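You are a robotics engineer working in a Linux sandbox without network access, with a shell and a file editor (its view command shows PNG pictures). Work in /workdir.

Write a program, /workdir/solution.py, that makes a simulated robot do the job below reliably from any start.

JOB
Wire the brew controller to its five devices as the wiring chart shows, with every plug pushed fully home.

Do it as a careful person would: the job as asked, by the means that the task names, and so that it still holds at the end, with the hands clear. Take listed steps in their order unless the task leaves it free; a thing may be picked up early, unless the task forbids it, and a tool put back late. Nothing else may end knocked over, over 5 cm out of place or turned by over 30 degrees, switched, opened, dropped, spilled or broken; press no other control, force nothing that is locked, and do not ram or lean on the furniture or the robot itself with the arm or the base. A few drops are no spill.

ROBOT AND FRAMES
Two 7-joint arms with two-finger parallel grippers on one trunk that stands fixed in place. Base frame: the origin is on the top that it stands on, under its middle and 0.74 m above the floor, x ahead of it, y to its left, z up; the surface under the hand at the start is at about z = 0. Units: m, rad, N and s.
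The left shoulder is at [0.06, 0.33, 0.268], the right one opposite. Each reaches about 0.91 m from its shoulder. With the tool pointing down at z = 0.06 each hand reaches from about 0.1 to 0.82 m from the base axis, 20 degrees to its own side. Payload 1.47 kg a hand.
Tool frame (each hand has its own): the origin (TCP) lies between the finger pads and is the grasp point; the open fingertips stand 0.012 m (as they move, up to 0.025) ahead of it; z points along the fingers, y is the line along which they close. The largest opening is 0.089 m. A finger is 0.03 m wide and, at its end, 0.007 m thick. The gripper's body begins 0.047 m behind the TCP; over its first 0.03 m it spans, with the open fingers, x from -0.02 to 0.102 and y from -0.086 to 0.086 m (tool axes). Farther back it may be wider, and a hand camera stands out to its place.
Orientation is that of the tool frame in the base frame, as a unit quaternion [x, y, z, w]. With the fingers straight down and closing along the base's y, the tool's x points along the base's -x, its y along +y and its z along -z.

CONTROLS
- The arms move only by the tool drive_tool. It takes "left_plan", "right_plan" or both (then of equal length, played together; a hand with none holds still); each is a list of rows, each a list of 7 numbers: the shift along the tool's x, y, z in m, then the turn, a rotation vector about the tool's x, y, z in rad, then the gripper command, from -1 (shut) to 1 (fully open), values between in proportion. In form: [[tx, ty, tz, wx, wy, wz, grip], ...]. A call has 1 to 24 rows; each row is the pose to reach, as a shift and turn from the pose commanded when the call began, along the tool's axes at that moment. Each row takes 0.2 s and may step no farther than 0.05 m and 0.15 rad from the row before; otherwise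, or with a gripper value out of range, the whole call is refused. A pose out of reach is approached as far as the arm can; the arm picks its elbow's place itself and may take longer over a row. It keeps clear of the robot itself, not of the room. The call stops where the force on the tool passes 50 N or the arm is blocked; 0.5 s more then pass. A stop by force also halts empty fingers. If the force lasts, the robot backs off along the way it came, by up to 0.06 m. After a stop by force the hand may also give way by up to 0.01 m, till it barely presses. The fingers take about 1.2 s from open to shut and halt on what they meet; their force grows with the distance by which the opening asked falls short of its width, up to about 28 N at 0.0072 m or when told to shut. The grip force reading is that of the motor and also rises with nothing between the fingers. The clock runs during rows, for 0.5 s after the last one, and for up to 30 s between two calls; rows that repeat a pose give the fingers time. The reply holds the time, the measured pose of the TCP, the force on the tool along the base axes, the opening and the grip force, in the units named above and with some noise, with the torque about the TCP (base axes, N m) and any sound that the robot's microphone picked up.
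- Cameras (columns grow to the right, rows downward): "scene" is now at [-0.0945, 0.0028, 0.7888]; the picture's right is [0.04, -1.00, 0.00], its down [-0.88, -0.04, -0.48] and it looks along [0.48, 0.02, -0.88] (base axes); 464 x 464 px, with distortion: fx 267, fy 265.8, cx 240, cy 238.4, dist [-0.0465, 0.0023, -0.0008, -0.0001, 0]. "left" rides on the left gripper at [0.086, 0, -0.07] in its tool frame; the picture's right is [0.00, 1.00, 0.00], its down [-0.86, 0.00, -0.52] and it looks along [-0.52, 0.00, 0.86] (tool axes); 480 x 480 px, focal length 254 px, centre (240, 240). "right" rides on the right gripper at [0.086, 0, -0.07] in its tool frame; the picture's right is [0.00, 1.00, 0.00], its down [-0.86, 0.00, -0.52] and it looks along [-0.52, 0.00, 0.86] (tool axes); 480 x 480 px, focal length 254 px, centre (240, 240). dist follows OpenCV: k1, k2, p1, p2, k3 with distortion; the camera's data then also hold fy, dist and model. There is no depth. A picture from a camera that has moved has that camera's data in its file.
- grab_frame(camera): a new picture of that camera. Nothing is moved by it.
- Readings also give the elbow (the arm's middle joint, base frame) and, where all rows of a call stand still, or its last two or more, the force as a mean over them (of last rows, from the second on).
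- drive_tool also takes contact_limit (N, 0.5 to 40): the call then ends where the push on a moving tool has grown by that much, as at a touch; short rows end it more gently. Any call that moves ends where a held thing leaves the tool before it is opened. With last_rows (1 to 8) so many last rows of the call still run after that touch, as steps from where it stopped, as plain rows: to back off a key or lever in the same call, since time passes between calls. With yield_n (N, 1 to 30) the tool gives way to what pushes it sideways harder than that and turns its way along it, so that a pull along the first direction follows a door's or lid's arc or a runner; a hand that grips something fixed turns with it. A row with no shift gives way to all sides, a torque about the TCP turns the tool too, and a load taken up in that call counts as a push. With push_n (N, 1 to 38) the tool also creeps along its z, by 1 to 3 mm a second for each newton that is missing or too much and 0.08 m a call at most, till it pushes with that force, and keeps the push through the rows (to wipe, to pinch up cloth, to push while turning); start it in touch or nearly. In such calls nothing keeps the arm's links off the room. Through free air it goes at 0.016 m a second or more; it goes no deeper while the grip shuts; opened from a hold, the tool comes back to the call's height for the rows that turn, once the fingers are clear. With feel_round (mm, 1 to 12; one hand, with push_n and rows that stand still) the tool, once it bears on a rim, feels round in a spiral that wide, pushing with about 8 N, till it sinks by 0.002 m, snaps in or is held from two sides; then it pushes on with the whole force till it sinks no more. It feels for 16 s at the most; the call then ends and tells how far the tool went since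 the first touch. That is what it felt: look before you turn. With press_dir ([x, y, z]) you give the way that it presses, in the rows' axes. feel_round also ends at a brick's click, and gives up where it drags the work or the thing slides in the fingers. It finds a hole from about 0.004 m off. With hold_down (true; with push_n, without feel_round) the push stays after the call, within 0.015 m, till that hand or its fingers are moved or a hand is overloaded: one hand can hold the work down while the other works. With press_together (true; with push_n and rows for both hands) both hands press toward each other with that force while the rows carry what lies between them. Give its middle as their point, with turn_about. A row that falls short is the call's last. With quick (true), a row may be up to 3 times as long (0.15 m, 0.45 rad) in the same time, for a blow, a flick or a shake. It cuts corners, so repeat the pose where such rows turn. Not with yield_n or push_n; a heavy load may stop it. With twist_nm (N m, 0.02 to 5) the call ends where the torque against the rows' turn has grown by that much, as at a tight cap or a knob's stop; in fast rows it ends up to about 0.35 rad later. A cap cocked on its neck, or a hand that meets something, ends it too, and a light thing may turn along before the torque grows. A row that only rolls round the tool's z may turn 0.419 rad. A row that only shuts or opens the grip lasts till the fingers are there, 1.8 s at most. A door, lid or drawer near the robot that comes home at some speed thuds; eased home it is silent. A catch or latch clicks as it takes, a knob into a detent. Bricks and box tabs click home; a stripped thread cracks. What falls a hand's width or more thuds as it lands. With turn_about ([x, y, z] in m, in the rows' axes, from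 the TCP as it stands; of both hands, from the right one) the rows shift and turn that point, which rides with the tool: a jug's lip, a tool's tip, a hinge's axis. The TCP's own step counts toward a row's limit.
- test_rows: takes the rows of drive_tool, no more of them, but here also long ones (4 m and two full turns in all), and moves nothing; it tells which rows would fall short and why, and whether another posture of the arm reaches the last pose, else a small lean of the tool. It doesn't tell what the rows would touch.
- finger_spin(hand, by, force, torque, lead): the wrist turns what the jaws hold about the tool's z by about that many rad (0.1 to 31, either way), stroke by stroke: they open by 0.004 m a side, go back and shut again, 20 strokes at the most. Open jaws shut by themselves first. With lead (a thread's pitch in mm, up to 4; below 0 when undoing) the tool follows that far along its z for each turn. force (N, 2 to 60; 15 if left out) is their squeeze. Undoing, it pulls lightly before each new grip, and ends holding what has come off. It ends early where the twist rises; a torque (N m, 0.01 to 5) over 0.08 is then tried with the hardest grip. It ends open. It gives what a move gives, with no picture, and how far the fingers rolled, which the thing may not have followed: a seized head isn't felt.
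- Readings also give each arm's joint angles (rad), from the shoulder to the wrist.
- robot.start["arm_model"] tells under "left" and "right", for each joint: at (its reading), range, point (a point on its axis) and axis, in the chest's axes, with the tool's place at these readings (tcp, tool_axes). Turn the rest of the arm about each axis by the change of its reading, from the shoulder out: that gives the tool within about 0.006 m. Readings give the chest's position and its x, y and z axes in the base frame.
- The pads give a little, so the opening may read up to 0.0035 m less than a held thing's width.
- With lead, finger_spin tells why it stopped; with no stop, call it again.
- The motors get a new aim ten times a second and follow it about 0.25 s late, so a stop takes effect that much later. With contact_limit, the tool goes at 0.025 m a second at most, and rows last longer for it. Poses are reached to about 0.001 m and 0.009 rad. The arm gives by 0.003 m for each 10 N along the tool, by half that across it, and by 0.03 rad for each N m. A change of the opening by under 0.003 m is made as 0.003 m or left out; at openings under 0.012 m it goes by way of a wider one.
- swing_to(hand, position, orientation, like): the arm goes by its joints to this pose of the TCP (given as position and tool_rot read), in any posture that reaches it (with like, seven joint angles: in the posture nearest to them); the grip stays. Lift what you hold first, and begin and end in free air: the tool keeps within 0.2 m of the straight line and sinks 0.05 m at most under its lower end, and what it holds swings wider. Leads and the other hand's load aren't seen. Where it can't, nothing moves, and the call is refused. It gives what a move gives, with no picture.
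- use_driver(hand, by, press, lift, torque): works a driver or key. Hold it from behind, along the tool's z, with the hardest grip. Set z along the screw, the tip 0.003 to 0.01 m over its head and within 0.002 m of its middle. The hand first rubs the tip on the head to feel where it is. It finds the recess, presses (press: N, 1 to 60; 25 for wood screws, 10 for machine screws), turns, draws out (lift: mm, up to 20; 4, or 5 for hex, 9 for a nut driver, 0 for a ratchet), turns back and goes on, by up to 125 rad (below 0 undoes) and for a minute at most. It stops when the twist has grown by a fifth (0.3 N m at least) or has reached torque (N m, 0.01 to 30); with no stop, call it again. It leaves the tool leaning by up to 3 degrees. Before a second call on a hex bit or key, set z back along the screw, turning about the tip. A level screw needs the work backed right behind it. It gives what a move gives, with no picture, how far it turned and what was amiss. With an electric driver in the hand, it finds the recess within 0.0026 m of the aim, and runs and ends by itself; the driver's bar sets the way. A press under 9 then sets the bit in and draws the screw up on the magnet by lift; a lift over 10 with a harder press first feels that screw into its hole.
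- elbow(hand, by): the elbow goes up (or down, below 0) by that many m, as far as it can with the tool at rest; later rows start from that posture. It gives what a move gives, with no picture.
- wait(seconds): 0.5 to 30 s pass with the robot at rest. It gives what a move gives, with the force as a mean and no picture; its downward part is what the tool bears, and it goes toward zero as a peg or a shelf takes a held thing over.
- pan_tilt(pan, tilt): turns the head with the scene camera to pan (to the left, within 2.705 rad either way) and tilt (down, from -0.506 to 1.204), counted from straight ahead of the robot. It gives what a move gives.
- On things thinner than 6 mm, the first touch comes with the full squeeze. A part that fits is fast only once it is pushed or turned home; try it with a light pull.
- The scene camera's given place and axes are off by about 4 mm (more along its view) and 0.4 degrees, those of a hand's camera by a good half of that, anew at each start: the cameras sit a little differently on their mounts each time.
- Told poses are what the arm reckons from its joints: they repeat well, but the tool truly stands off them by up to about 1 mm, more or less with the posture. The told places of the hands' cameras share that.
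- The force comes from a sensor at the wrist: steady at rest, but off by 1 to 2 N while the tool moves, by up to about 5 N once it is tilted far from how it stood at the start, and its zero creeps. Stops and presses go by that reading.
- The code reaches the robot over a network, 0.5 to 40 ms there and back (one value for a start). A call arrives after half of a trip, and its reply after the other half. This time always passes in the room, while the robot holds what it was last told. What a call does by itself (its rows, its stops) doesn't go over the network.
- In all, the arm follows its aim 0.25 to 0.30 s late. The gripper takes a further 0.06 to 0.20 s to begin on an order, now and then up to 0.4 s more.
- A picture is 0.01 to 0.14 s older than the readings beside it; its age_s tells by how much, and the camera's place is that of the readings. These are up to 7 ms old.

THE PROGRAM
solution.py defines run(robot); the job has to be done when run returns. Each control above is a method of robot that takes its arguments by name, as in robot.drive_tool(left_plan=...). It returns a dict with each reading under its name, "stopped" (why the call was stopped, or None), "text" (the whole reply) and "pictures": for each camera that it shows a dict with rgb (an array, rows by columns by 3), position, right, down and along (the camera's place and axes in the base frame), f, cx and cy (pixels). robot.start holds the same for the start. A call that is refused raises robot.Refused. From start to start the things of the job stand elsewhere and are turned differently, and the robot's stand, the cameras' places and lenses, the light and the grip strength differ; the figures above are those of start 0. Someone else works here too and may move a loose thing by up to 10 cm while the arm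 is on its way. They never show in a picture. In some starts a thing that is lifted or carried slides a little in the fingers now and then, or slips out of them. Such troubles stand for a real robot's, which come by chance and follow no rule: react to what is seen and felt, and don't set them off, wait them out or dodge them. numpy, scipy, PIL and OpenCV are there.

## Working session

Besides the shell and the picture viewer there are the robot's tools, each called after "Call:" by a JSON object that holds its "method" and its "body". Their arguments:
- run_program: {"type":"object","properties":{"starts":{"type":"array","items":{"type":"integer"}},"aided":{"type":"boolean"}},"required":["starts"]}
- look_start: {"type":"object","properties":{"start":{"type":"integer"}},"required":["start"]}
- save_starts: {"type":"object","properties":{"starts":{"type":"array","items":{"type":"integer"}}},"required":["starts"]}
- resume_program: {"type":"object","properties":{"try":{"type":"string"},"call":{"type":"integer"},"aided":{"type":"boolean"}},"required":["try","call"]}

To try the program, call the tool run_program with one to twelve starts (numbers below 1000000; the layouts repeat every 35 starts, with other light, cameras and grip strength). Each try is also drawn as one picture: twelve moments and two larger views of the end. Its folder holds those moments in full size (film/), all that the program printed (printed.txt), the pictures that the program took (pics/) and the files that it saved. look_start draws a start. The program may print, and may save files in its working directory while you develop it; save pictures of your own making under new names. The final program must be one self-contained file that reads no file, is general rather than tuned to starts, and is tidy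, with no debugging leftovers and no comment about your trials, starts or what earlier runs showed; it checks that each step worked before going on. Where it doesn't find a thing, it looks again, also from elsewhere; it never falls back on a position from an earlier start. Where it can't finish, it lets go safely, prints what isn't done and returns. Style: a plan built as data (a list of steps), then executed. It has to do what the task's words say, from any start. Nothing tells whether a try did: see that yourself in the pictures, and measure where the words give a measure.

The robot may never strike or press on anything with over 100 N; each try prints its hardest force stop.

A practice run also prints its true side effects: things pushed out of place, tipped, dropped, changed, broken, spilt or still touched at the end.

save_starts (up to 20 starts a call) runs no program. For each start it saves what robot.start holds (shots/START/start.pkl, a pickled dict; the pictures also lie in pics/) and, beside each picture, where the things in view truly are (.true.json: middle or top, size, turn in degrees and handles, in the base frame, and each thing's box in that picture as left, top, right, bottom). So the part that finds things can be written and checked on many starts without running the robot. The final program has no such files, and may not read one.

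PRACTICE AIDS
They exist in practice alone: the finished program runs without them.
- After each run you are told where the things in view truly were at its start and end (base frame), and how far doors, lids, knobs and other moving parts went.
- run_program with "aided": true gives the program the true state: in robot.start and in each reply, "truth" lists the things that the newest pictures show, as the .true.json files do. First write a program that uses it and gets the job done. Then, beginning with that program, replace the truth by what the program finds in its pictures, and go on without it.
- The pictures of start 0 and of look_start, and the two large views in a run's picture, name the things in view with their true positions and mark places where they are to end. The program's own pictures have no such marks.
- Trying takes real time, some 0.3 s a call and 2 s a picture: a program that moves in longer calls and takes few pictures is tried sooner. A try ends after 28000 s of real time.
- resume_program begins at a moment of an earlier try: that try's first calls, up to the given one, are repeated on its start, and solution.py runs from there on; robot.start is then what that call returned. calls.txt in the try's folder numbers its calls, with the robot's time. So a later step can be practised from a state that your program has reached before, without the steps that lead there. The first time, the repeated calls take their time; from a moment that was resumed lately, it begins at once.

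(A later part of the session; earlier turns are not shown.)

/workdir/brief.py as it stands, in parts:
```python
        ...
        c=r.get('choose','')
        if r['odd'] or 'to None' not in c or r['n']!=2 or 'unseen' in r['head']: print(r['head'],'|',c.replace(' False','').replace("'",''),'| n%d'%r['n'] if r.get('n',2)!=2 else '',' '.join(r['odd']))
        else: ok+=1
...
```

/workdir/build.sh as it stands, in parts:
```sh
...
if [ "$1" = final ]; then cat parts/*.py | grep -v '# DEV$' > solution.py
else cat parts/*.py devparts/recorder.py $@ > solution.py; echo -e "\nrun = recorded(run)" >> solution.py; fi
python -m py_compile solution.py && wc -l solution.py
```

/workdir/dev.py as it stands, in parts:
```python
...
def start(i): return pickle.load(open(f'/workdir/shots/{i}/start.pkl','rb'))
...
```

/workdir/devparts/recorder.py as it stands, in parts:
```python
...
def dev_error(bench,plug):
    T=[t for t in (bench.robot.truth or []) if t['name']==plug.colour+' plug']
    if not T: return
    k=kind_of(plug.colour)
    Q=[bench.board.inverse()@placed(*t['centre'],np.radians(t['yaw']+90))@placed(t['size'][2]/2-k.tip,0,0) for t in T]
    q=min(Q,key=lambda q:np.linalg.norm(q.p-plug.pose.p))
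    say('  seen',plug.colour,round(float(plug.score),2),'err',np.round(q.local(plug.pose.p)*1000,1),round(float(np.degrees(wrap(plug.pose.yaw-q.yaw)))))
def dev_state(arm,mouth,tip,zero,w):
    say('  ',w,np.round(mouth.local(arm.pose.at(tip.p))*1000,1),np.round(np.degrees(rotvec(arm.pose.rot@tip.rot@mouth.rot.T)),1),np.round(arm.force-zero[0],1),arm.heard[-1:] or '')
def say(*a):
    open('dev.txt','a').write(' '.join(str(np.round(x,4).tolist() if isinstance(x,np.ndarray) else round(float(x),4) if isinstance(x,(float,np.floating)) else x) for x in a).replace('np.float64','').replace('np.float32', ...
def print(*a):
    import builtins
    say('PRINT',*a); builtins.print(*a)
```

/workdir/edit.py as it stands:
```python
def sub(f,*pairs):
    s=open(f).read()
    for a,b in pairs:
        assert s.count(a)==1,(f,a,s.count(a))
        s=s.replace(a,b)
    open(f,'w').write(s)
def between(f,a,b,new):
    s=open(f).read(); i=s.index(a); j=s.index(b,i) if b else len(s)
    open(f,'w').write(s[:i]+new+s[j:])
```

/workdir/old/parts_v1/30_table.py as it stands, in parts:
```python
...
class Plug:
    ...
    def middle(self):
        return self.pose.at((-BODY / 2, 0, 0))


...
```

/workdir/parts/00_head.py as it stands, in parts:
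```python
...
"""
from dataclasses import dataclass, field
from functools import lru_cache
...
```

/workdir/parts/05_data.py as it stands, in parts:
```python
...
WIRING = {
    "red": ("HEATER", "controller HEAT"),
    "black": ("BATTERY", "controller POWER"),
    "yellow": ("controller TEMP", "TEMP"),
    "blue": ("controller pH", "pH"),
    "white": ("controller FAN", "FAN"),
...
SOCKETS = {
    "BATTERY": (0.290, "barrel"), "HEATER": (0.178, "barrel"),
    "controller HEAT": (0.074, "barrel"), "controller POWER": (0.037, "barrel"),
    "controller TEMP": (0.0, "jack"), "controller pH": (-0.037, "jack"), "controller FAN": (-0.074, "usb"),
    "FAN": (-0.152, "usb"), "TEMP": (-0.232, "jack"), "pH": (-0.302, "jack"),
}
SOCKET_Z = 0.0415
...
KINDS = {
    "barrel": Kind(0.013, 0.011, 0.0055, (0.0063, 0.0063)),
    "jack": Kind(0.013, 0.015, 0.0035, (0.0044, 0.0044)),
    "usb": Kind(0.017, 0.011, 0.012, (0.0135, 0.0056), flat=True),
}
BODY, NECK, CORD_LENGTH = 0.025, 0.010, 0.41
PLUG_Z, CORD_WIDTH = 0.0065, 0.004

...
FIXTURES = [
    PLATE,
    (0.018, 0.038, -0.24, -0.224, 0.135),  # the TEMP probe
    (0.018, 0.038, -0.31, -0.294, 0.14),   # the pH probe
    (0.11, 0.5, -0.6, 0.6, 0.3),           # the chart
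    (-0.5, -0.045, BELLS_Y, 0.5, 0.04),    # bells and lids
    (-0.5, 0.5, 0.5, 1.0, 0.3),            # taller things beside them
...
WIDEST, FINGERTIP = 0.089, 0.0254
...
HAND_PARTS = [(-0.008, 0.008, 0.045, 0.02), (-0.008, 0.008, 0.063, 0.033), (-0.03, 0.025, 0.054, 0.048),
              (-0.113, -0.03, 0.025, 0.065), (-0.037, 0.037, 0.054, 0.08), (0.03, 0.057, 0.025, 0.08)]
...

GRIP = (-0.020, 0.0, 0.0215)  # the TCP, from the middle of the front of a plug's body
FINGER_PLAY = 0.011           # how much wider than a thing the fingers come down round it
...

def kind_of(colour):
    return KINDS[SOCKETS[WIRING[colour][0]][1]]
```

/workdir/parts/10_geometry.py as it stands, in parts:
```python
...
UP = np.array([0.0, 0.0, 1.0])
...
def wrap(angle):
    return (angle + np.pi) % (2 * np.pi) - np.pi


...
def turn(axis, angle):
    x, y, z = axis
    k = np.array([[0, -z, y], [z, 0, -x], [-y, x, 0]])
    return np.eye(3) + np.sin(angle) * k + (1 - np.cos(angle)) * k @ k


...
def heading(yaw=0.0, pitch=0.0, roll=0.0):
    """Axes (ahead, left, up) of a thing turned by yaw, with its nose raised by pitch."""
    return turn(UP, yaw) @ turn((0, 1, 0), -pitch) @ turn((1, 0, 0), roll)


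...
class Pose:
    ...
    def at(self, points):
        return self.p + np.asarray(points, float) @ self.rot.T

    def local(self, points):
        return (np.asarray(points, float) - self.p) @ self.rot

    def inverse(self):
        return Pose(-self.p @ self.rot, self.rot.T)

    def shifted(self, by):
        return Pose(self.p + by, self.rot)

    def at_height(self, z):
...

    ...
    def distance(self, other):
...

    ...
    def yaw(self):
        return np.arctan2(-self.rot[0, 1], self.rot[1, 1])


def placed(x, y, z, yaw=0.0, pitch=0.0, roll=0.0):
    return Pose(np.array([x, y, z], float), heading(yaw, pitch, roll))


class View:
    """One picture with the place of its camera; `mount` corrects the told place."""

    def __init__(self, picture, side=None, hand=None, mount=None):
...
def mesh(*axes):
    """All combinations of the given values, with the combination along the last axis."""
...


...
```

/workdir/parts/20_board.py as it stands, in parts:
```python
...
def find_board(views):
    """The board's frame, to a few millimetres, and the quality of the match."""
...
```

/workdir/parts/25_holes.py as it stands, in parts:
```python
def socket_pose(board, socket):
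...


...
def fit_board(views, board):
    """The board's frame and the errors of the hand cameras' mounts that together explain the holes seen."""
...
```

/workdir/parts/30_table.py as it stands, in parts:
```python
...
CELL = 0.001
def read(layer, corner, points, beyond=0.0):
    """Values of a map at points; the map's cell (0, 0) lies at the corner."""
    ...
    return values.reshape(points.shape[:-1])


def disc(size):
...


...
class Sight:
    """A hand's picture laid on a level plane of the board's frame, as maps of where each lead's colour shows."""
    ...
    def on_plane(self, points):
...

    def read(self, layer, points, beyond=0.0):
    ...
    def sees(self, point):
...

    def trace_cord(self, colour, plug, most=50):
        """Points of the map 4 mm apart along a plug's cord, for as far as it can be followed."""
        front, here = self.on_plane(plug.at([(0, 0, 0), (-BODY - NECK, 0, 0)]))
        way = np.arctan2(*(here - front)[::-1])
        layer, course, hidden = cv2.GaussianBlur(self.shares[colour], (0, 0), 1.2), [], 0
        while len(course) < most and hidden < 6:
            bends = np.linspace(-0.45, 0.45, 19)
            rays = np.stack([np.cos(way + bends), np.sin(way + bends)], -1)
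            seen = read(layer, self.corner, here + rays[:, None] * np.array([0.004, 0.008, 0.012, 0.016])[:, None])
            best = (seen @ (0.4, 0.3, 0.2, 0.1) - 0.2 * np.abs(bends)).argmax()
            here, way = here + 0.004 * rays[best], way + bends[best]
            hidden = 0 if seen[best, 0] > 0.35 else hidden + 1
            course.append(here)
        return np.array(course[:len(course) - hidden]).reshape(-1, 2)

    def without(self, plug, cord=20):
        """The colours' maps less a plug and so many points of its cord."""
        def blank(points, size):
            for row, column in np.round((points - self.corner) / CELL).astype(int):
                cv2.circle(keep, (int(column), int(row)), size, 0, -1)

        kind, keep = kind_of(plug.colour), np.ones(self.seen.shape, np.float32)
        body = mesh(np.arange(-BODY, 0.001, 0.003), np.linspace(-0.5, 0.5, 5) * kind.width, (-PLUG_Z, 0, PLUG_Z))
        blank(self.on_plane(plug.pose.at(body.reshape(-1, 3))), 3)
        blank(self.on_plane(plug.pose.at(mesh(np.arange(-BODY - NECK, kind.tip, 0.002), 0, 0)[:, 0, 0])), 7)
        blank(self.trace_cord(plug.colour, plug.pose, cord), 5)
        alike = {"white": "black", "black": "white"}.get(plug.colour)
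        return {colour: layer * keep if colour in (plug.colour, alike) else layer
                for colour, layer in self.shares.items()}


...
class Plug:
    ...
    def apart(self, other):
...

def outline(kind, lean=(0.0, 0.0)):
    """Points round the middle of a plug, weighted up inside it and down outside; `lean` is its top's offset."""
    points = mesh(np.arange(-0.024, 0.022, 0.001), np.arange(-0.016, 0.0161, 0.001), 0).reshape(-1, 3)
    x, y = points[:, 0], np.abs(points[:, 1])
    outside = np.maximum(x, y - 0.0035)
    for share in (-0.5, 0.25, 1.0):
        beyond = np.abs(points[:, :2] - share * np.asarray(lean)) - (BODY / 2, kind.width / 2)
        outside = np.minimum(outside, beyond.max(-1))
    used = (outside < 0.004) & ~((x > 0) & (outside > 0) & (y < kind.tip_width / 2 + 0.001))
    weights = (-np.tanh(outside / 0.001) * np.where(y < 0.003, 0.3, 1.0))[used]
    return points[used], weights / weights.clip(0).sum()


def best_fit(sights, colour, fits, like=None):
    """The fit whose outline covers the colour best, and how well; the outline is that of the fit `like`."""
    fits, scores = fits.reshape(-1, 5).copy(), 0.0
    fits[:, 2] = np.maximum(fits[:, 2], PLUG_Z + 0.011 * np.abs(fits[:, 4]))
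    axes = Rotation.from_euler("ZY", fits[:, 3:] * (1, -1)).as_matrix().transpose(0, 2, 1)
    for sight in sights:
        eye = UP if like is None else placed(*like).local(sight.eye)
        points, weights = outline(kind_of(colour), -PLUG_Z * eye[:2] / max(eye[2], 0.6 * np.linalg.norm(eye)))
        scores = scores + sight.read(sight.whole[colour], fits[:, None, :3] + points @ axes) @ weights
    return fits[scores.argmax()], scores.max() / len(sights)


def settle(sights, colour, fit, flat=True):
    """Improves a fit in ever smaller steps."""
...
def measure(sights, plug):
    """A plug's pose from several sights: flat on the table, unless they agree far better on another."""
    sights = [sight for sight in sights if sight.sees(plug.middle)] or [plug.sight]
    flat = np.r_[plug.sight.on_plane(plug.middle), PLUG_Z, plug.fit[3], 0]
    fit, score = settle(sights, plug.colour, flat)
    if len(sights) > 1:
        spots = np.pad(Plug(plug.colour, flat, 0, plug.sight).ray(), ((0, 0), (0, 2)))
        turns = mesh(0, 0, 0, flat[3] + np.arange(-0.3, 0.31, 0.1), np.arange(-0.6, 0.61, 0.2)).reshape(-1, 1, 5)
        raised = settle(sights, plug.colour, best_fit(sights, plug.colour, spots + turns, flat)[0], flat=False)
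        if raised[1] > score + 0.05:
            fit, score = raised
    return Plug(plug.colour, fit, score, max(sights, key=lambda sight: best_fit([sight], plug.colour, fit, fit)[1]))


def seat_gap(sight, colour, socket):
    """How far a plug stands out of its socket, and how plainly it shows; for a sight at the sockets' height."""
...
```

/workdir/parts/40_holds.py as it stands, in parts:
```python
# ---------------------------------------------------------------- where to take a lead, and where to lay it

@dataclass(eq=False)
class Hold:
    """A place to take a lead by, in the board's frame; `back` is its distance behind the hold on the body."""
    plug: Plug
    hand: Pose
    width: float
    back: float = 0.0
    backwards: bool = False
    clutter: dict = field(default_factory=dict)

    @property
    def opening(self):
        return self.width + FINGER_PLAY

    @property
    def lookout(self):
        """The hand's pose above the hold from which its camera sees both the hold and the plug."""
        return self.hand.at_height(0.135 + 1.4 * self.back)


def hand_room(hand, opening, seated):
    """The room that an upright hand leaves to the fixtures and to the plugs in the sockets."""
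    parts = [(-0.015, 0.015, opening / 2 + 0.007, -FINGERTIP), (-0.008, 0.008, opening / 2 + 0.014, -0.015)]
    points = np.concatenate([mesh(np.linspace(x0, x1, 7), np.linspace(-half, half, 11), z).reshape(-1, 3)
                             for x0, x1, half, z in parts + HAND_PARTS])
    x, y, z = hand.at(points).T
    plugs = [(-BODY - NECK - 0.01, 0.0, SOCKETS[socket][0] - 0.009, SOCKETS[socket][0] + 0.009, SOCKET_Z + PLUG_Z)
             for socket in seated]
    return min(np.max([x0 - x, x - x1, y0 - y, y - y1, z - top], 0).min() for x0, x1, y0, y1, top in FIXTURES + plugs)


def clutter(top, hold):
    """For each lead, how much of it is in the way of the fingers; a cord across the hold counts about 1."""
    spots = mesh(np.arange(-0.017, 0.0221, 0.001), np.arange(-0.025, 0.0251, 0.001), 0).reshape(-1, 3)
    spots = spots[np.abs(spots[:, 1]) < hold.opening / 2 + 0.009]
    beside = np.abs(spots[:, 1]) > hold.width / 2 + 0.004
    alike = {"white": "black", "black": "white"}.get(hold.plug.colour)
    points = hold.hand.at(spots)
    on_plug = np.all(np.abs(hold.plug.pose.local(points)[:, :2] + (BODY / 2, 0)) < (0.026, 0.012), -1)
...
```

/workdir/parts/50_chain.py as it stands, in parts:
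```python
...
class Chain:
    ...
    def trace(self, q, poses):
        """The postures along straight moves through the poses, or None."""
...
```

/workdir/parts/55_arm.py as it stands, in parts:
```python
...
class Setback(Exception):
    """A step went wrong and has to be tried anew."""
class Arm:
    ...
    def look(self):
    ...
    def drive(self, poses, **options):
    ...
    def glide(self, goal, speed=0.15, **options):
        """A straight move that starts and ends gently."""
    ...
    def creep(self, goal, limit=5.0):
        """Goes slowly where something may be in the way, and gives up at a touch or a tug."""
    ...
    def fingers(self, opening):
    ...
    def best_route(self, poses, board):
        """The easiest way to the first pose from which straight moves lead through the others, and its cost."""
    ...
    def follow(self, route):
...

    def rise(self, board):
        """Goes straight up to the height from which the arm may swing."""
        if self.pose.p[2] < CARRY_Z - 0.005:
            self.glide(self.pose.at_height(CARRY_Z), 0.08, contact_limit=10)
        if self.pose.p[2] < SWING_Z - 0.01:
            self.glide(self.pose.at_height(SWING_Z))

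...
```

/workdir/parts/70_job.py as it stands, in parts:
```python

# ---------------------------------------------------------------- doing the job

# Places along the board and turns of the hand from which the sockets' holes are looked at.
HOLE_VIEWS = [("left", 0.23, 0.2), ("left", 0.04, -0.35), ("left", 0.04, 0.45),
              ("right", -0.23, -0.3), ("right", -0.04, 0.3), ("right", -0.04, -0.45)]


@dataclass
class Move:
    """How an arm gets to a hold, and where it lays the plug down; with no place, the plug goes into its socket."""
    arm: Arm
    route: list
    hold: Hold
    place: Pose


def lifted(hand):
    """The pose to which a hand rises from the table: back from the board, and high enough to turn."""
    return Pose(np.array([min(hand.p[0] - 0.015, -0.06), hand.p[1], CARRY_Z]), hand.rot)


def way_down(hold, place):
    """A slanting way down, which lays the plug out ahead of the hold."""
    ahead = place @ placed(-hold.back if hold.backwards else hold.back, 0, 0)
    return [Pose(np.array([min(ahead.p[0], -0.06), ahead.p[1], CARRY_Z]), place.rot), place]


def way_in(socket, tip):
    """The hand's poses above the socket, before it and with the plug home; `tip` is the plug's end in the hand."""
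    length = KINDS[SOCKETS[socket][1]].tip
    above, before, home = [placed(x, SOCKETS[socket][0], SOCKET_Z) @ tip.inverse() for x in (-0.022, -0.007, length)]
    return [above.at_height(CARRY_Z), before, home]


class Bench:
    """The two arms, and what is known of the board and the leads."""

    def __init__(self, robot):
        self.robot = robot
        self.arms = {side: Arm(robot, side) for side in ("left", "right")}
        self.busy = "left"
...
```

```bash
cd /workdir && python - <<'E'
from edit import *
sub('parts/30_table.py',
("""        eye = UP if like is None else placed(*like).local(sight.eye)
        points, weights = outline(kind_of(colour), -PLUG_Z * eye[:2] / max(eye[2], 0.6 * np.linalg.norm(eye)))
""","""        eye = UP if like is None else placed(*like).local(sight.eye)
        lean = -PLUG_Z * eye[:2] / max(eye[2], 0.6 * np.linalg.norm(eye))
        points, weights = outline(kind_of(colour), lean, 0.002 if len(fits) > 300 else 0.001)
"""),
("def outline(kind, lean=(0.0, 0.0)):","def outline(kind, lean, step=0.001):"),
("np.arange(-0.024, 0.022, 0.001), np.arange(-0.016, 0.0161, 0.001), 0)","np.arange(-0.024, 0.022, step), np.arange(-0.016, 0.0161, step), 0)"),
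("share * np.asarray(lean))","share * lean)"),
("np.arange(-0.6, 0.61, 0.2)).reshape","np.arange(-0.9, 0.91, 0.15)).reshape"),
("""    def without(self, plug, cord=20):
        \"\"\"The colours' maps less a plug and so many points of its cord.\"\"\"""","""    def without(self, plug):
        \"\"\"The colours' maps less a plug and the first stretch of its cord.\"\"\""""),
("blank(self.trace_cord(plug.colour, plug.pose, cord), 5)","blank(self.trace_cord(plug.colour, plug.pose), 5)"),
("def trace_cord(self, colour, plug, most=50):","def trace_cord(self, colour, plug):"),
("while len(course) < most and hidden < 6:","while len(course) < 38 and hidden < 6:"),
)
sub('parts/10_geometry.py',("""        return np.arctan2(-self.rot[0, 1], self.rot[1, 1])
""","""        return np.arctan2(-self.rot[0, 1], self.rot[1, 1])

    @property
    def pitch(self):
        return np.arcsin(self.rot[2, 0])

    @property
    def level(self):
        return Pose(self.p, heading(self.yaw))
"""))
between('parts/05_data.py','GRIP = (','\n\ndef kind_of','''# Where the TCP is when the fingers have a plug's body or neck, from the body's front, and what speaks against each.
GRIPS = {-0.020: 0.0, -0.026: 0.15, -0.032: 0.4, -0.0425: 0.8}
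GRIP_HEIGHT = 0.0215
# How much wider than a thing the fingers come down round it.
PLAYS = {0.011: 0.0, 0.006: 0.2}
# Where the fingers may come down, from the hold: they sweep raised cords aside, or comb low ones off the plug.
ENTRIES = {(0.0, 0.0, 0.0): 0.0,
           **{(0.0, y, 0.013): 0.25 + 12 * abs(y) for y in (-0.034, -0.022, -0.012, 0.012, 0.022, 0.034)},
           **{(x, 0.0, 0.013): 0.3 + 12 * abs(x) for x in (-0.04, -0.02, 0.02, 0.04)},
           **{(x, 0.0, 0.0): 0.9 + 15 * abs(x) for x in (-0.03, -0.015, 0.015, 0.03)}}
CARRY_Z, SWING_Z, CLEAR_Z = 0.09, 0.18, 0.27
FIRM_PUSH, HARDEST_PUSH = 18.0, 38.0
MOST_TRIES = 12
''')
sub('parts/05_data.py',("PLUG_Z, CORD_WIDTH = 0.0065, 0.004","PLUG_Z, NECK_WIDTH, CORD_WIDTH = 0.0065, 0.007, 0.005"),
("""    (0.11, 0.5, -0.6, 0.6, 0.3),           # the chart
""","""    (0.11, 0.5, -0.6, 0.6, 0.09),          # the chart, which leans back
    (0.16, 0.5, -0.6, 0.6, 0.3),
"""))
open('parts/40_holds.py','w').write('''# ---------------------------------------------------------------- where to take a lead, and where to lay it

@dataclass(eq=False)
class Hold:
    """A way to take a lead, in the board's frame; `back` is how far behind the plug it has the cord."""
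    plug: Plug
    hand: Pose
    width: float
    play: float
    cost: float
    entry: tuple = (0.0, 0.0, 0.0)
    back: float = 0.0
    backwards: bool = False

    @property
    def opening(self):
        return self.width + self.play

    @property
    def entrance(self):
        return self.hand.shifted(self.hand.level.rot @ self.entry)

    @property
    def lookout(self):
        """The hand's pose above the hold from which its camera sees both the hold and the plug."""
        return self.hand.level.at_height(0.15 + 1.2 * self.back)

    def exit(self, seated):
        """Where the hand draws the plug to before it rises: out from under the devices and other cords."""
        for pull in (0.025 + 0.03 * bool(self.back), 0.012, 0.0):
            pose = self.hand.shifted(self.hand.level.rot @ (pull if self.backwards else -pull, self.entry[1], 0.002))
            if hand_room(pose, self.width, seated) > 0.002:
                break
        return pose


def hand_room(hand, opening, seated):
    """The room that a hand leaves to the fixtures and to the plugs in the sockets."""
    parts = [(-0.015, 0.015, opening / 2 + 0.007, -FINGERTIP), (-0.008, 0.008, opening / 2 + 0.014, -0.015),
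             (-0.015, 0.015, opening / 2 + 0.007, 0.015)]
    points = np.concatenate([mesh(np.linspace(x0, x1, 7), np.linspace(-half, half, 11), z).reshape(-1, 3)
                             for x0, x1, half, z in parts + HAND_PARTS])
    x, y, z = hand.at(points).T
    plugs = [(-BODY - NECK - 0.01, 0.0, SOCKETS[socket][0] - 0.009, SOCKETS[socket][0] + 0.009, SOCKET_Z + PLUG_Z)
             for socket in seated]
    room = min(np.max([x0 - x, x - x1, y0 - y, y - y1, z - top], 0).min() for x0, x1, y0, y1, top in FIXTURES + plugs)
    return min(room, z[points[:, 2] > 0].min() - 0.015)


def footprint(hand, opening):
    """The spots that the fingers come down on or close over, weighted so that a cord across them sums to about 1."""
    spots = mesh(np.arange(-0.017, 0.0171, CELL), np.arange(-0.024, 0.0241, CELL), 0).reshape(-1, 3)
    weights = np.interp(np.abs(spots[:, 1]) - opening / 2, (0, 0.002, 0.007, 0.009), (1, 0.5, 0.4, 0))
    return hand.level.at(spots), weights / 160


class Clutter:
    """Where leads lie round a plug, as if seen straight from above: close to the table, and higher up."""
    REACH = 0.18

    def __init__(self, sights, plug):
        self.corner = plug.middle[:2] - self.REACH
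        cells = mesh(*[c + np.arange(0, 2 * self.REACH, CELL) for c in self.corner], 0)[:, :, 0]
        layers = [cv2.dilate(np.max(list(sight.without(plug).values()), 0), disc(3)) for sight in sights]
        layers = [np.where(sight.seen, layer, np.float32(2)) for sight, layer in zip(sights, layers)]
        heights = np.arange(0.002, 0.06, 0.002)
        filled = np.array([np.min([sight.read(layer, cells + z * UP, 2) for sight, layer in zip(sights, layers)], 0)
                           for z in heights])
        self.seen = filled[0] <= 1
        filled[filled > 1] = 0
        self.low, self.high = filled[heights < 0.015].max(0), filled[heights > 0.015].max(0)
        self.low += 2 * cv2.morphologyEx(filled[2:6].min(0), cv2.MORPH_OPEN, disc(9))
        self.all = np.maximum(self.low, self.high)

    def mess(self, hold):
        """How much is in the way of a hold, less what its entry pushes aside."""
        def amount(layer, hand):
            spots, weights = footprint(hand, hold.opening)
            return read(layer, self.corner, spots) @ weights

        if hold.entry[2]:
            return amount(self.high, hold.entrance) + amount(self.low, hold.hand)
        return amount(self.all, hold.entrance) + 0.1 * amount(self.all, hold.hand)


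def holds_of(plug):
    """The holds on a plug's body and neck, those along its cord, and some of them with the hand turned round."""
    lean = np.clip(0.0, plug.pose.pitch, plug.pose.pitch + 0.35)
    holds = []
    for grip, cost in GRIPS.items():
        hand = placed(*plug.pose.at((grip, 0, 0)), plug.pose.yaw, lean) @ placed(0, 0, GRIP_HEIGHT)
        hand = hand.shifted(UP * max(0.001 - hand.at([(-0.015, 0, -FINGERTIP), (0.015, 0, -FINGERTIP)])[:, 2].min(), 0))
        width = kind_of(plug.colour).width if grip > -BODY - NECK else NECK_WIDTH
        holds += [Hold(plug, hand, width, play, cost + tight + detour, entry)
                  for play, tight in PLAYS.items() for entry, detour in ENTRIES.items()]
    course = np.vstack([plug.sight.on_plane(plug.pose.at([(-BODY - NECK + x, 0, 0) for x in (0.004, 0)])), plug.cord])
    for index in range(5, len(course) - 7, 2):
        span = course[index - 3:index + 4]
        hand = placed(*span.mean(0), FINGERTIP + 0.0005, np.arctan2(*(span[0] - span[-1])[::-1]))
        holds.append(Hold(plug, hand, CORD_WIDTH, max(PLAYS), 0.03 * index, back=NECK + 0.004 * index))
    half_turn = placed(0, 0, 0, np.pi)
    return holds + [replace(hold, hand=hold.hand @ half_turn, cost=hold.cost + 1, backwards=True)
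                    for hold in holds if not any(hold.entry)]


def free_place(clutter, hold, far, board, seated):
    """The hand's pose that lays a held plug on bare table, about so far from where it lay and facing the board."""
    plug = hold.plug.pose.level
    room = ndimage.distance_transform_edt(clutter.seen & (clutter.all < 0.4)).astype(np.float32) * CELL
    most = 0.5 if hold.back else 1.2
    turned = Pose(plug.p, heading(plug.yaw - np.clip(plug.yaw, -most, most) * bool(far)))
    hand = turned @ plug.inverse() @ hold.hand
    shifts = mesh(np.arange(-0.12, 0.121, 0.005), np.arange(-0.12, 0.121, 0.005), 0).reshape(-1, 3)
    fronts = plug.p + shifts
    clear = np.min([read(room, clutter.corner, turned.at((x, 0, 0)) + shifts) for x in (0.005, -0.015, -0.035)], 0)
    cost = 80 * np.maximum(0.03 - clear, 0) + 8 * np.abs(np.linalg.norm(shifts, axis=1) - far)
    cost += 15 * np.maximum(fronts[:, 0] + 0.05, 0) + 30 * np.maximum(np.abs(fronts[:, 1] + 0.01) - 0.32, 0)
    cost += 40 * np.maximum(0.26 - board.at(hand.p + shifts)[:, 0], 0) + 30 * np.maximum(-0.21 - fronts[:, 0], 0)
    for socket in set(seated) & set(WIRING[hold.plug.colour]):
        stretch = np.linalg.norm((hand.p + shifts)[:, :2] - (0, SOCKETS[socket][0]), axis=1)
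        cost += 40 * np.maximum(stretch + hold.back + 0.13 - CORD_LENGTH, 0)
    places = (hand.shifted(shifts[index]) for index in np.argsort(cost))
    return next((place for place in places if hand_room(place, hold.opening, seated) > 0.008), hold.hand)


# ---------------------------------------------------------------- the plan

@dataclass(eq=False)
class Step:
    """One plug of a lead that is to go into one socket."""
    colour: str
    socket: str
    plug: Plug = None
    loose_in_socket: bool = False
    tries: int = 0
    shifts: int = 0
    failed_holds: list = field(default_factory=list)


def drape(first, second):
    """The likely course of a cord between two plugs."""
    t = np.linspace(0, 1, 40)[:, None]
    weights = np.hstack([(1 - t) ** 3, 3 * t * (1 - t) ** 2, 3 * t * t * (1 - t), t ** 3])
    for reach in np.arange(0.02, 0.3, 0.01):
        ends = [end.at([(0, 0, 0), (-BODY - NECK - reach, 0, 0)])[:, :2] for end in (first, second)]
        course = weights @ np.vstack([ends[0], ends[1][::-1]])
        if np.linalg.norm(np.diff(course, axis=0), axis=1).sum() > CORD_LENGTH + BODY:
            break
    return course


def covered(plug):
    """For each lead, how much of it lies over a plug."""
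    spots, weights = footprint(plug.pose @ placed(max(GRIPS), 0, 0), 0.026)
    return {colour: plug.sight.read(layer, spots) @ weights for colour, layer in plug.sight.without(plug).items()}


def easiest_order(steps):
    """The steps in the order that leaves each plug least covered by cords when its turn comes."""
    leads = {colour: frozenset(step for step in steps if step.colour == colour) for colour in WIRING}
    lying = {step: covered(step.plug) for step in steps}

    @lru_cache(None)
    def course(colour, left):
        loose = {step.socket: step.plug.pose for step in left}
        return drape(*[loose.get(socket) or placed(0, SOCKETS[socket][0], 0) for socket in WIRING[colour]])

    @lru_cache(None)
    def cover(step, colour, left):
        if left == leads[colour]:
            return min(1.3 * lying[step][colour], 1.0)
        cord, upset = course(colour, left), 0.0
        if colour == step.colour:
            twisted = cord[0, 1] < cord[-1, 1]
            upset = 5 * max(np.linalg.norm(cord[0] - cord[-1]) - 0.15, 0) + 0.3 * twisted
            cord = cord[15:] if step.socket == WIRING[colour][0] else cord[:-15]
        near = np.interp(np.linalg.norm(cord - step.plug.middle[:2], axis=1).min(), (0.02, 0.06), (1, 0))
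        return upset + near * np.interp(step.plug.middle[0], (-0.12, -0.06), (0.9, 1.2))

    @lru_cache(None)
    def best(left):
        options = []
        for step in (step for step in steps if step in left):
            cost, order = best(left - {step})
            cost = 0.97 * cost + sum(cover(step, colour, left & leads[colour]) for colour in WIRING)
            options.append((cost + 0.1 * len(left) * len(step.failed_holds), [step] + order))
        return min(options, key=lambda option: option[0], default=(0.0, []))

    return best(frozenset(steps))[1]


''')
sub('parts/00_head.py',("import dataclass, field","import dataclass, field, replace"))
between('parts/55_arm.py','    def rise(self, board):',None,'''    def rise(self, board, height=SWING_Z):
        """Goes straight up, and works free of a cord that has caught on a finger."""
        for attempt in range(8):
            if self.pose.p[2] > height - 0.01 or not self.glide(self.pose.at_height(height), 0.1, contact_limit=4):
                return
            hand, sign = (board.inverse() @ self.pose).level, (-1) ** attempt
            say('  snag', hand.p, self.force)  # DEV
            slack = hand.at_height(max(hand.p[2] - 0.05, min(hand.p[2], 0.12)))
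            slack.p[0] = min(slack.p[0], -0.07)
            self.glide(board @ slack, 0.08, contact_limit=6)
            if slack.p[2] > CARRY_Z:
                self.fingers(0.07)
            aside = board @ slack @ placed(0, 0.02 * sign * (1 + attempt // 2), 0, 0, 0, 0.5 * sign)
            if slack.p[2] < 0.11 or self.chain.strain(self.chain.trace(self.joints, [aside]), board) == np.inf:
                aside = aside.level
            self.glide(aside, 0.08, contact_limit=6)
        raise Setback("a cord is caught on the hand")

    def retire(self, board):
        if np.abs(self.joints - self.rest).max() > 0.15:
            self.rise(board)
            self.follow(self.route(self.rest, board))
''')
open('parts/70_job.py','w').write('''
# ---------------------------------------------------------------- doing the job

# Places along the board and turns of the hand from which the sockets' holes are looked at.
HOLE_VIEWS = [("left", 0.23, 0.2), ("left", 0.04, -0.35), ("left", 0.04, 0.45),
              ("right", -0.23, -0.3), ("right", -0.04, 0.3), ("right", -0.04, -0.45)]
# Places from which the table is looked over, in turn for as long as something isn't found.
SURVEYS = [[(-0.03, 0.25, 0.24), (-0.03, 0.0, 0.24), (-0.03, -0.25, 0.24)],
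           [(-0.02, y, 0.19) for y in (0.33, 0.2, 0.07, -0.07, -0.2, -0.33)],
           [(-0.13, y, 0.24) for y in (0.3, 0.1, -0.1, -0.3)]]


@dataclass
class Move:
    """How an arm gets to a hold, and where it lays the plug down; with no place, the plug goes into its socket."""
    arm: Arm
    route: list
    hold: Hold
    place: Pose
    clutter: Clutter


def lifted(hand):
    """The pose to which a hand rises from the table: back from the board, and high enough to turn."""
    return Pose(np.array([min(hand.p[0], -0.06), hand.p[1], CARRY_Z]), hand.rot)


def way_down(hold, place):
    """A slanting way down, which lays the plug out ahead of the hold."""
    return [lifted(place.level.shifted(hold.back * hold.plug.pose.level.rot[:, 0])), place]


def way_in(socket, front):
    """The hand's poses above the socket, before it and with the plug home; `front` is the plug in the hand."""
    tip = KINDS[SOCKETS[socket][1]].tip
    above, before, home = [placed(x, SOCKETS[socket][0], SOCKET_Z) @ front.inverse()
                           for x in (-tip - 0.024, -tip - 0.009, 0.0)]
    return [above.shifted(0.03 * UP), before, home]


def in_hand(hand, plug):
    """Where the fingers have a plug once they have closed on it and so brought it into line."""
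    x, _, z = hand.local(plug.p)
    return placed(x, 0, z, 0, plug.pitch - hand.pitch)


class Bench:
    """The two arms, and what is known of the board and the leads."""

    def __init__(self, robot):
        self.robot = robot
        self.arms = {side: Arm(robot, side) for side in ("left", "right")}
        self.busy = "left"
        self.board = None
        self.seated, self.mirages = [], []

    # ---- looking

    def use(self, side):
        """An arm to work with, once the other is out of its way."""
        self.arms["right" if side == "left" else "left"].retire(self.board)
        self.busy = side
        self.arms[side].rise(self.board)
        return self.arms[side]

    def view_from(self, side, pose):
        arm = self.use(side)
        arm.follow(arm.best_route([self.board @ pose], self.board)[1])
        arm.drive([arm.pose])
        return arm.look()

    def view_down(self, place):
        """A picture of the table from a place, by the arm that is out already unless the other is much nearer."""
        y = self.board.at(place)[1]
        side = self.busy if abs(y) < 0.13 else "left" if y > 0 else "right"
        return self.view_from(side, placed(*place, 0, -0.25))

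    def find_sockets(self):
        self.board, match = find_board([View(picture) for picture in self.robot.start["pictures"].values()])
        self.robot.tag = 'holes'  # DEV
        views = [self.view_from(side, placed(0, y, 0, yaw) @ placed(-0.045, 0, 0.115, 0, 0.3))
                 for side, y, yaw in HOLE_VIEWS]
        self.board, mounts, holes = fit_board(views, self.board)
        say('board', match, self.board.p, self.board.yaw, len(holes))  # DEV
        for side, arm in self.arms.items():
            arm.mount = mounts[side]

    def survey(self, places, z=PLUG_Z):
        self.robot.tag = 'survey'  # DEV
        return [Sight(self.view_down(place), self.board, z) for place in places[::1 if self.busy == "left" else -1]]

    def loose_plugs(self, sights, colour):
        return loose_plugs(sights, colour, [socket for socket in WIRING[colour] if socket in self.seated])

    def match_plugs(self, plan, sights):
        """Gives each step the plug on its socket's side, where one is seen."""
        for colour in WIRING:
            steps = sorted((step for step in plan if step.colour == colour), key=lambda s: -SOCKETS[s.socket][0])
            plugs = self.loose_plugs(sights, colour) if steps else []
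            plugs.sort(key=lambda plug: sum(m.colour == colour and m.apart(plug) < 0.008 for m in self.mirages))
            for step, plug in zip(steps, sorted(plugs[:len(steps)], key=lambda plug: -plug.middle[1]) + [None, None]):
                step.plug = plug

    def inspect(self, step):
        """Looks at a step's plug from both sides and measures how it lies."""
        self.robot.tag = 'side ' + step.colour  # DEV
        (x, y, _), across = step.plug.middle, step.plug.pose.level.rot[:, 1] * (0.05, 0.11, 0)
        across *= np.sign(across[1] + 1e-9) * (1 if self.busy == "left" else -1)
        centre = np.array([min(x + 0.04, -abs(across[0])), np.clip(y, -0.28, 0.28), 0.19])
        sights = [Sight(self.view_down(centre + sign * across), self.board) for sign in (1, -1)]
        plugs = [measure(sights, plug) for plug in self.loose_plugs(sights, step.colour)
                 if plug.apart(step.plug) < 0.02]
        plugs = [plug for plug in plugs if plug.score > 0.42]
        if not plugs:
            self.mirages.append(step.plug)
            raise Setback("the plug is not where it was seen")
        step.plug = max(plugs, key=lambda plug: plug.score - 20 * plug.apart(step.plug))
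        return sights

    # ---- choosing

    def choose(self, step, sights):
        """The best way on for a step: straight into the socket, or to a free place first."""
        clutter, options = Clutter(sights, step.plug), []
        for hold in holds_of(step.plug):
            failures = sum(hold.entrance.distance(hand)[0] < 0.01 for hand in step.failed_holds)
            cost = hold.cost + 5 * clutter.mess(hold) + 1.5 * failures
            options.append((cost + 2 + 0.6 * step.shifts, hold, True))
            if not hold.back and not hold.backwards:
                options.append((cost, hold, False))
        best, least, tried = None, np.inf, []
        for cost, hold, shift in sorted(options, key=lambda option: option[0]):
            if cost + 0.7 > least:
                break
            sort = shift, hold.backwards, round(hold.hand.yaw, 1)
            if sort in tried or min(hand_room(p, hold.opening, self.seated) for p in (hold.hand, hold.entrance)) < 0.002:
                continue
            tried.append(sort)
            place = free_place(clutter, hold, 0.04 + 0.015 * step.shifts, self.board, self.seated) if shift else None
            way = [hold.lookout.at_height(max(hold.lookout.p[2], SWING_Z)), hold.hand, lifted(hold.exit(self.seated)),
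                   *(way_down(hold, place) if shift else way_in(step.socket, in_hand(hold.hand, step.plug.pose)))]
            for arm in self.arms.values():
                strain, route = arm.best_route([self.board @ pose for pose in way], self.board)
                if cost + strain < least:
                    best, least = Move(arm, route, hold, place, clutter), cost + strain
        if best is None:
            raise Setback("no hand can get at the plug")
        dev_choice(self, best, least)  # DEV
        return best

    def approach(self, step):
        """Brings a hand over the plug, and settles on a move by what its camera sees from there."""
        sides = self.inspect(step)
        move = self.choose(step, sides)
        for _ in range(3):
            arm, aim = self.use(move.arm.side), move.hold
            arm.follow(move.route)
            arm.opening = aim.opening
            arm.move(self.board @ aim.lookout)
            arm.fingers(aim.opening)
            self.robot.tag = 'close ' + step.colour  # DEV
            sights = [*sides, Sight(arm.look(), self.board)]
            fit, score = settle(sights[-1:], step.colour, step.plug.fit)
            if sights[-1].sees(step.plug.middle) and (score < 0.25 or np.linalg.norm((fit - step.plug.fit)[:3]) > 0.006):
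                raise Setback("the plug is no longer where it was seen")
            step.plug = measure(sights, step.plug)
            dev_error(self, step.plug)  # DEV
            move = self.choose(step, sights)
            far, angle = aim.hand.distance(move.hold.hand)
            if move.arm is arm and far < 0.03 and angle < 0.5 and move.route[-1][5] * arm.joints[5] > 0:
                return move
        raise Setback("the pictures disagree on where to take the lead")

    # ---- handling

    def grasp(self, arm, hold):
        """Closes the fingers on a hold; tells where the plug's front sits in the hand."""
        self.robot.tag = 'take'  # DEV
        arm.opening = hold.opening
        arm.move(self.board @ hold.entrance.at_height(CARRY_Z + 0.02), within=0.001)
        arm.fingers(hold.opening)
        for pose in (hold.entrance, hold.hand.at_height(hold.entrance.p[2]), hold.hand):
            if arm.pose.distance(self.board @ pose)[0] > 0.002 and arm.glide(self.board @ pose, 0.04, contact_limit=4):
                arm.drive([arm.pose.shifted(0.001 * UP)])
                break
        hand, plug = self.board.inverse() @ arm.pose, hold.plug.pose
        if hand.distance(hold.hand)[0] > 0.005:
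            raise Setback("the fingers can't get down round the lead")
        arm.fingers(0)
        say('  gap', arm.gap, hold.hand.local(hand.p))  # DEV
        on_body = 0.0117 < arm.gap < 0.019
        if not (0.002 < arm.gap < 0.0105 if hold.back else on_body or 0.0058 < arm.gap < 0.0085):
            raise Setback("the fingers don't hold the lead as they should")
        if on_body and plug.p[2] == PLUG_Z and not kind_of(hold.plug.colour).flat:
            plug = plug.at_height(arm.gap / 2)
        return in_hand(hand, plug)

    def lay_down(self, arm, hold, place):
        self.robot.tag = 'lay'  # DEV
        above, below = way_down(hold, place)
        if arm.glide(self.board @ Pose(above.p, place.rot), 0.08, contact_limit=5):
            below = lifted(self.board.inverse() @ arm.pose).at_height(place.p[2])
        arm.glide(self.board @ below.shifted(0.002 * UP), 0.06, contact_limit=4)

    def insert(self, arm, step, front):
        """Brings the held plug into its socket and pushes until it has snapped in and goes no deeper."""
        kind, mouth = kind_of(step.colour), socket_pose(self.board, step.socket)
        tip = front @ placed(kind.tip, 0, 0)
        above, before, home = [self.board @ pose for pose in way_in(step.socket, front)]
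        self.robot.tag = 'carry'  # DEV
        arm.creep(above, 5 + 2 * min(step.tries, 3))
        arm.creep(before)
        arm.move(before, 0.05, within=0.0003)
        self.robot.tag = 'ready ' + step.colour; arm.look(); self.robot.tag = 'push'  # DEV
        zero, arm.heard = (arm.force, arm.torque), []
        arm.glide(home, 0.012, contact_limit=3)
        dev_state(arm, mouth, tip, zero, 'touch')  # DEV
        if mouth.local(arm.pose.at(tip.p))[0] < kind.tip - 0.007:
            arm.drive([arm.pose] * 3, feel_round=4, push_n=8, press_dir=[-1, 0, 0])
            dev_state(arm, mouth, tip, zero, 'felt')  # DEV
        if mouth.local(arm.pose.at(tip.p))[0] < 0.002 or not self.push(arm, mouth, tip, zero):
            arm.glide(arm.pose.shifted(before.p - home.p), 0.03, contact_limit=35)
            raise Setback("the plug doesn't go home")

    @staticmethod
    def push(arm, mouth, tip, zero):
        """Pushes on, giving way sideways and to a plug that sits tilted; tells whether the plug snapped in."""
        def load():
            force, torque = (arm.force - zero[0]) @ mouth.rot, (arm.torque - zero[1]) @ mouth.rot
            return force, torque + np.cross(mouth.local(arm.pose.p) - (0.003, 0, 0), force)

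        pivot, tilt, snapped = tip @ placed(-0.008, 0, 0), 0.0, False
        lowest = -0.08 - max(-tip.pitch, 0)
        for _ in range(20):
            start, (force, moment) = mouth.local(arm.pose.at(pivot.p)), load()
            if abs(moment[1]) > 0.1 and not snapped:
                tilt = np.clip(tilt - np.copysign(0.04, moment[1]), lowest, lowest + 0.65)
            aim = start + (0.002, *np.clip(0.00015 * force[1:], -0.001, 0.001))
            arm.drive([mouth @ placed(*aim, 0, tilt) @ pivot.inverse()])
            depth, push = mouth.local(arm.pose.at(pivot.p))[0], -load()[0][0]
            snapped = any("snap" in sound for sound in arm.heard)
            if push > HARDEST_PUSH or (snapped and push > FIRM_PUSH and depth - start[0] < 0.0004):
                break
            if mouth.local(arm.pose.p)[0] > -0.016 or depth > 0.018:
                break
        dev_state(arm, mouth, tip, zero, 'pushed')  # DEV
        for _ in range(4):
            if np.linalg.norm(arm.force - zero[0]) > 2.5:
                arm.drive([arm.pose.shifted(0.00022 * (arm.force - zero[0]))])
        return snapped

    def let_go(self, arm, hold):
        self.robot.tag = 'letgo'  # DEV
        arm.fingers(max(hold.width, arm.gap if arm.opening == 0 else 0) + 0.009)
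        arm.rise(self.board, CLEAR_Z)

    def carry_out(self, step):
        """One try at a step; tells whether the plug is home, rather than just shifted."""
        move = self.approach(step)
        arm, hold = move.arm, move.hold
        try:
            front = self.grasp(arm, hold)
            arm.creep(self.board @ hold.exit(self.seated))
            arm.creep(self.board @ lifted(hold.exit(self.seated)))
            if move.place:
                step.shifts += 1
                self.lay_down(arm, hold, move.place)
            else:
                self.insert(arm, step, front)
        except Setback:
            step.failed_holds.append(hold.entrance)
            if arm.opening == 0 and arm.gap > 0.002 and arm.pose.p[2] > hold.hand.p[2] + 0.012:
                arm.glide(self.board @ lifted(self.board.inverse() @ arm.pose), 0.08, contact_limit=8)
                self.lay_down(arm, hold, free_place(move.clutter, hold, 0.0, self.board, self.seated))
            raise
        finally:
            self.let_go(arm, hold)
        return move.place is None


def run(robot):
    bench = Bench(robot)
    plan = [Step(colour, socket) for colour, sockets in WIRING.items() for socket in sockets]
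    bench.find_sockets()
    fruitless = 0
    while plan and fruitless < 2 * len(SURVEYS):
        step = None
        try:
            bench.match_plugs(plan, bench.survey(SURVEYS[fruitless % len(SURVEYS)]))
            ready = [step for step in plan if step.plug and step.tries < MOST_TRIES]
            step = easiest_order(ready)[0] if ready else None
            if step: say('==', robot.n, step.colour, step.socket, step.plug.pose.p[:2], round(step.plug.pose.yaw, 2), 'unseen', [s.socket for s in plan if not s.plug])  # DEV
            if step and bench.carry_out(step):
                bench.seated.append(step.socket)
                plan.remove(step)
                say('SEATED', robot.n, bench.seated)  # DEV
        except Setback as setback:
            print(f"Trying anew: {setback}")
        fruitless = 0 if step else fruitless + 1
        if step:
            step.tries += 1
    sights = bench.survey(SURVEYS[0], SOCKET_Z)
    say('seat', *[(c[:3], *[round(float(v), 4) for v in seat_gap(min(sights, key=lambda q: abs(q.eye[1] - SOCKETS[s][0])), c, s)]) for c in WIRING for s in WIRING[c]])  # DEV
    for arm in bench.arms.values():
        arm.retire(bench.board)
    for step in plan:
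        print(f"Not done: the {step.colour} lead is not in {step.socket}.")
''')
open('devparts/recorder.py','a').write('''
def dev_choice(bench,m,least):
    h=m.hold; g=h.plug.pose.local(h.hand.p)[0]
    say('  choose',bench.robot.n,m.arm.side,'cost %.2f mess %.2f'%(least,m.clutter.mess(h)),'cord %.3f'%h.back if h.back else 'grip %.3f'%g,'tight'*(h.play<0.01),h.entry if any(h.entry) else '','BACKW'*h.backwards,'pitch %.2f'%h.plug.pose.pitch if h.plug.pose.pitch else '','to',m.place and np.round(m.place.p[:2],3).tolist())
''')
sub('devparts/recorder.py',("""    Q=[bench.board.inverse()@placed(*t['centre'],np.radians(t['yaw']+90))@placed(t['size'][2]/2-k.tip,0,0) for t in T]
    q=min(Q,key=lambda q:np.linalg.norm(q.p-plug.pose.p))
    say('  seen',plug.colour,round(float(plug.score),2),'err',np.round(q.local(plug.pose.p)*1000,1),round(float(np.degrees(wrap(plug.pose.yaw-q.yaw)))))
""","""    t=min(T,key=lambda t:np.linalg.norm(bench.board.local(t['centre'])-plug.middle)); cen=plug.pose.at((k.tip-t['size'][2]/2,0,0))
    say('  seen',plug.colour,round(float(plug.score),2),'tilt',t['tilt'],'err',np.round((cen-bench.board.local(t['centre']))@plug.pose.rot*1000,1),round(float(np.degrees(wrap(plug.pose.yaw-np.radians(t['yaw']+90))))))
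"""))
sub('brief.py',("if r['odd'] or 'to None' not in c or r['n']!=2 or","if r['odd'] or not re.search(r'mess 0.0. grip -0.020 +to None',c) or r['n']!=2 or"))
E
./build.sh
```

```text
1361 solution.py
```

Call:
{"method": "run_program", "body": {"starts": [4,8], "aided": true}}

```text
start 4: the program ran to its end; ended at 932 s after 557 calls; force stops 0; side effects: none; picture: runs/016_start4/film.png
truly, at the start (base frame, m): red lead middle [0.262, 0.257, 0.003]; red plug middle [0.391, 0.287, 0.007], turned -92.0 degrees; red plug middle [0.389, 0.219, 0.007], turned -92.0 degrees; black lead middle [0.211, 0.136, 0.003]; black plug middle [0.337, 0.095, 0.007], turned -123.0 degrees; black plug middle [0.3, 0.038, 0.007], turned -123.0 degrees; blue lead middle [0.24, -0.012, 0.003]; blue plug middle [0.376, 0.024, 0.007], turned -101.0 degrees; blue plug middle [0.363, -0.043, 0.007], turned -101.0 degrees; white lead middle [0.271, -0.157, 0.007]; white plug middle [0.396, -0.119, 0.007], turned -90.0 degrees; white plug middle [0.396, -0.187, 0.007], turned -91.0 degrees; yellow lead middle [0.173, -0.185, 0.003]; yellow plug middle [0.307, -0.195, 0.007], turned -109.0 degrees; yellow plug middle [0.285, -0.259, 0.007], turned -109.0 degrees; wiring chart middle [0.626, 0.012, 0.133], turned -89.0 degrees
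truly, at the end (base frame, m): red lead middle [0.303, 0.11, 0.031]; red plug middle [0.401, 0.129, 0.042], turned -92.0 degrees; red plug middle [0.401, 0.025, 0.042], turned -92.0 degrees; black lead middle [0.295, 0.1, 0.021]; black plug middle [0.402, 0.24, 0.042], turned -90.0 degrees; black plug middle [0.402, -0.013, 0.042], turned -90.0 degrees; blue lead middle [0.324, -0.222, 0.035]; blue plug middle [0.404, -0.087, 0.042], turned -89.0 degrees; blue plug middle [0.404, -0.352, 0.042], turned -90.0 degrees; white lead middle [0.279, -0.169, 0.019]; white plug middle [0.401, -0.124, 0.042], turned -90.0 degrees; white plug middle [0.401, -0.202, 0.042], turned -90.0 degrees; yellow lead middle [0.289, -0.175, 0.019]; yellow plug middle [0.404, -0.05, 0.042], turned -90.0 degrees; yellow plug middle [0.404, -0.282, 0.042], turned -90.0 degrees; stick thermometer middle [0.355, 0.55, 0.067], turned -90.0 degrees

start 8: the program ran to its end; ended at 986 s after 602 calls; force stops 0; side effects: none; picture: runs/016_start8/film.png
truly, at the start (base frame, m): red lead middle [0.252, 0.285, 0.003]; red plug middle [0.364, 0.357, 0.007], turned -72.0 degrees; red plug middle [0.385, 0.292, 0.007], turned -72.0 degrees; black lead middle [0.293, 0.096, 0.003]; black plug middle [0.38, 0.197, 0.007], turned -56.0 degrees; black plug middle [0.418, 0.14, 0.007], turned -56.0 degrees; blue lead middle [0.35, -0.078, 0.003]; blue plug middle [0.44, 0.023, 0.007], turned -57.0 degrees; blue plug middle [0.478, -0.034, 0.007], turned -57.0 degrees; white lead middle [0.225, 0.0, 0.003]; white plug middle [0.36, 0.016, 0.007], turned -92.0 degrees; white plug middle [0.346, -0.019, 0.007], turned -89.0 degrees; yellow lead middle [0.227, -0.12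, 0.004]; yellow plug middle [0.359, -0.153, 0.007], turned -118.0 degrees; yellow plug middle [0.325, -0.211, 0.007], turned -120.0 degrees; wiring chart middle [0.731, 0.05, 0.133], turned -90.0 degrees
truly, at the end (base frame, m): red lead middle [0.376, 0.172, 0.02]; red plug middle [0.502, 0.228, 0.042], turned -89.0 degrees; red plug middle [0.502, 0.124, 0.042], turned -90.0 degrees; black lead middle [0.39, 0.213, 0.019]; black plug middle [0.501, 0.34, 0.041], turned -90.0 degrees; black plug middle [0.502, 0.087, 0.042], turned -90.0 degrees; blue lead middle [0.392, -0.12, 0.021]; blue plug middle [0.504, 0.013, 0.042], turned -90.0 degrees; blue plug middle [0.504, -0.252, 0.042], turned -90.0 degrees; white lead middle [0.378, -0.084, 0.019]; white plug middle [0.501, -0.024, 0.042], turned -90.0 degrees; white plug middle [0.501, -0.102, 0.042], turned -89.0 degrees; yellow lead middle [0.387, -0.066, 0.02]; yellow plug middle [0.504, 0.05, 0.042], turned -90.0 degrees; yellow plug middle [0.504, -0.182, 0.042], turned -90.0 degrees; airlock bell middle [0.355, 0.435, 0.019], turned -90.0 degrees
```

```bash
cd /workdir && python brief.py 16 | cut -c1-330
```

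```text
##### 016_start4
board 0.6439 [0.414, -0.0503, -0.0] 0.0013 15 |   .
141 yellow cTEMP [-0.0998, -0.1479] -0.43 | right cost 0.98 mess 0.04 grip -0.032 tight    to None  
192 white cFAN [-0.0065, -0.0692] -0.0 | right cost 0.21 mess 0.00 grip -0.026     to None  
241 white FAN [-0.0056, -0.1382] -0.0 | right cost 0.21 mess 0.00 grip -0.026     to None  
344 blue pH [-0.0419, 0.0091] 0.22 | right cost 1.33 mess 0.01 grip -0.026  (0.0, 0.022, 0.013)   to None  
455 red cHEAT [-0.0135, 0.2715] 0.35 | left cost 0.59 mess 0.00 grip -0.020  (0.0, 0.012, 0.013)   to None  
507 black BATTERY [-0.0535, 0.1515] 0.27 | left cost 0.74 mess 0.01 grip -0.020  (0.0, -0.022, 0.013)   to None  
seat ('red', 0.0005, 0.8573) ('red', 0.0005, 0.8516) ('bla', -0.0005, 0.7524) ('bla', -0.0025, 0.6746) ('yel', 0.0015, 0.7111) ('yel', -0.0005, 0.7995) ('blu', 0.0015, 0.865) ('blu', 0.0015, 0.8708) ('whi', 0.0015, 0.9405) ('whi', 0.0005, 0.8639) |   .
plain 4
##### 016_start8
board 0.712 [0.5141, 0.0507, -0.0] 0.0014 15 |   .
239 white FAN [-0.1575, -0.069] -0.0 | right cost 0.85 mess 0.06 grip -0.032     to None  
400 blue pH [-0.0281, -0.0747] 0.78 | left cost 2.54 mess 0.00 cord 0.062     to [-0.143, -0.117]  
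552 white cFAN [-0.1206, -0.0013] 0.63 | left cost 0.35 mess 0.00 grip -0.020 tight    to None  
seat ('red', -0.0005, 0.8481) ('red', -0.0005, 0.8429) ('bla', -0.0005, 0.6568) ('bla', -0.0015, 0.565) ('yel', 0.0005, 0.7264) ('yel', -0.0005, 0.7729) ('blu', 0.0005, 0.8424) ('blu', 0.0015, 0.8622) ('whi', 0.0005, 0.9306) ('whi', 0.0005, 0.8768) |   .
plain 8
```

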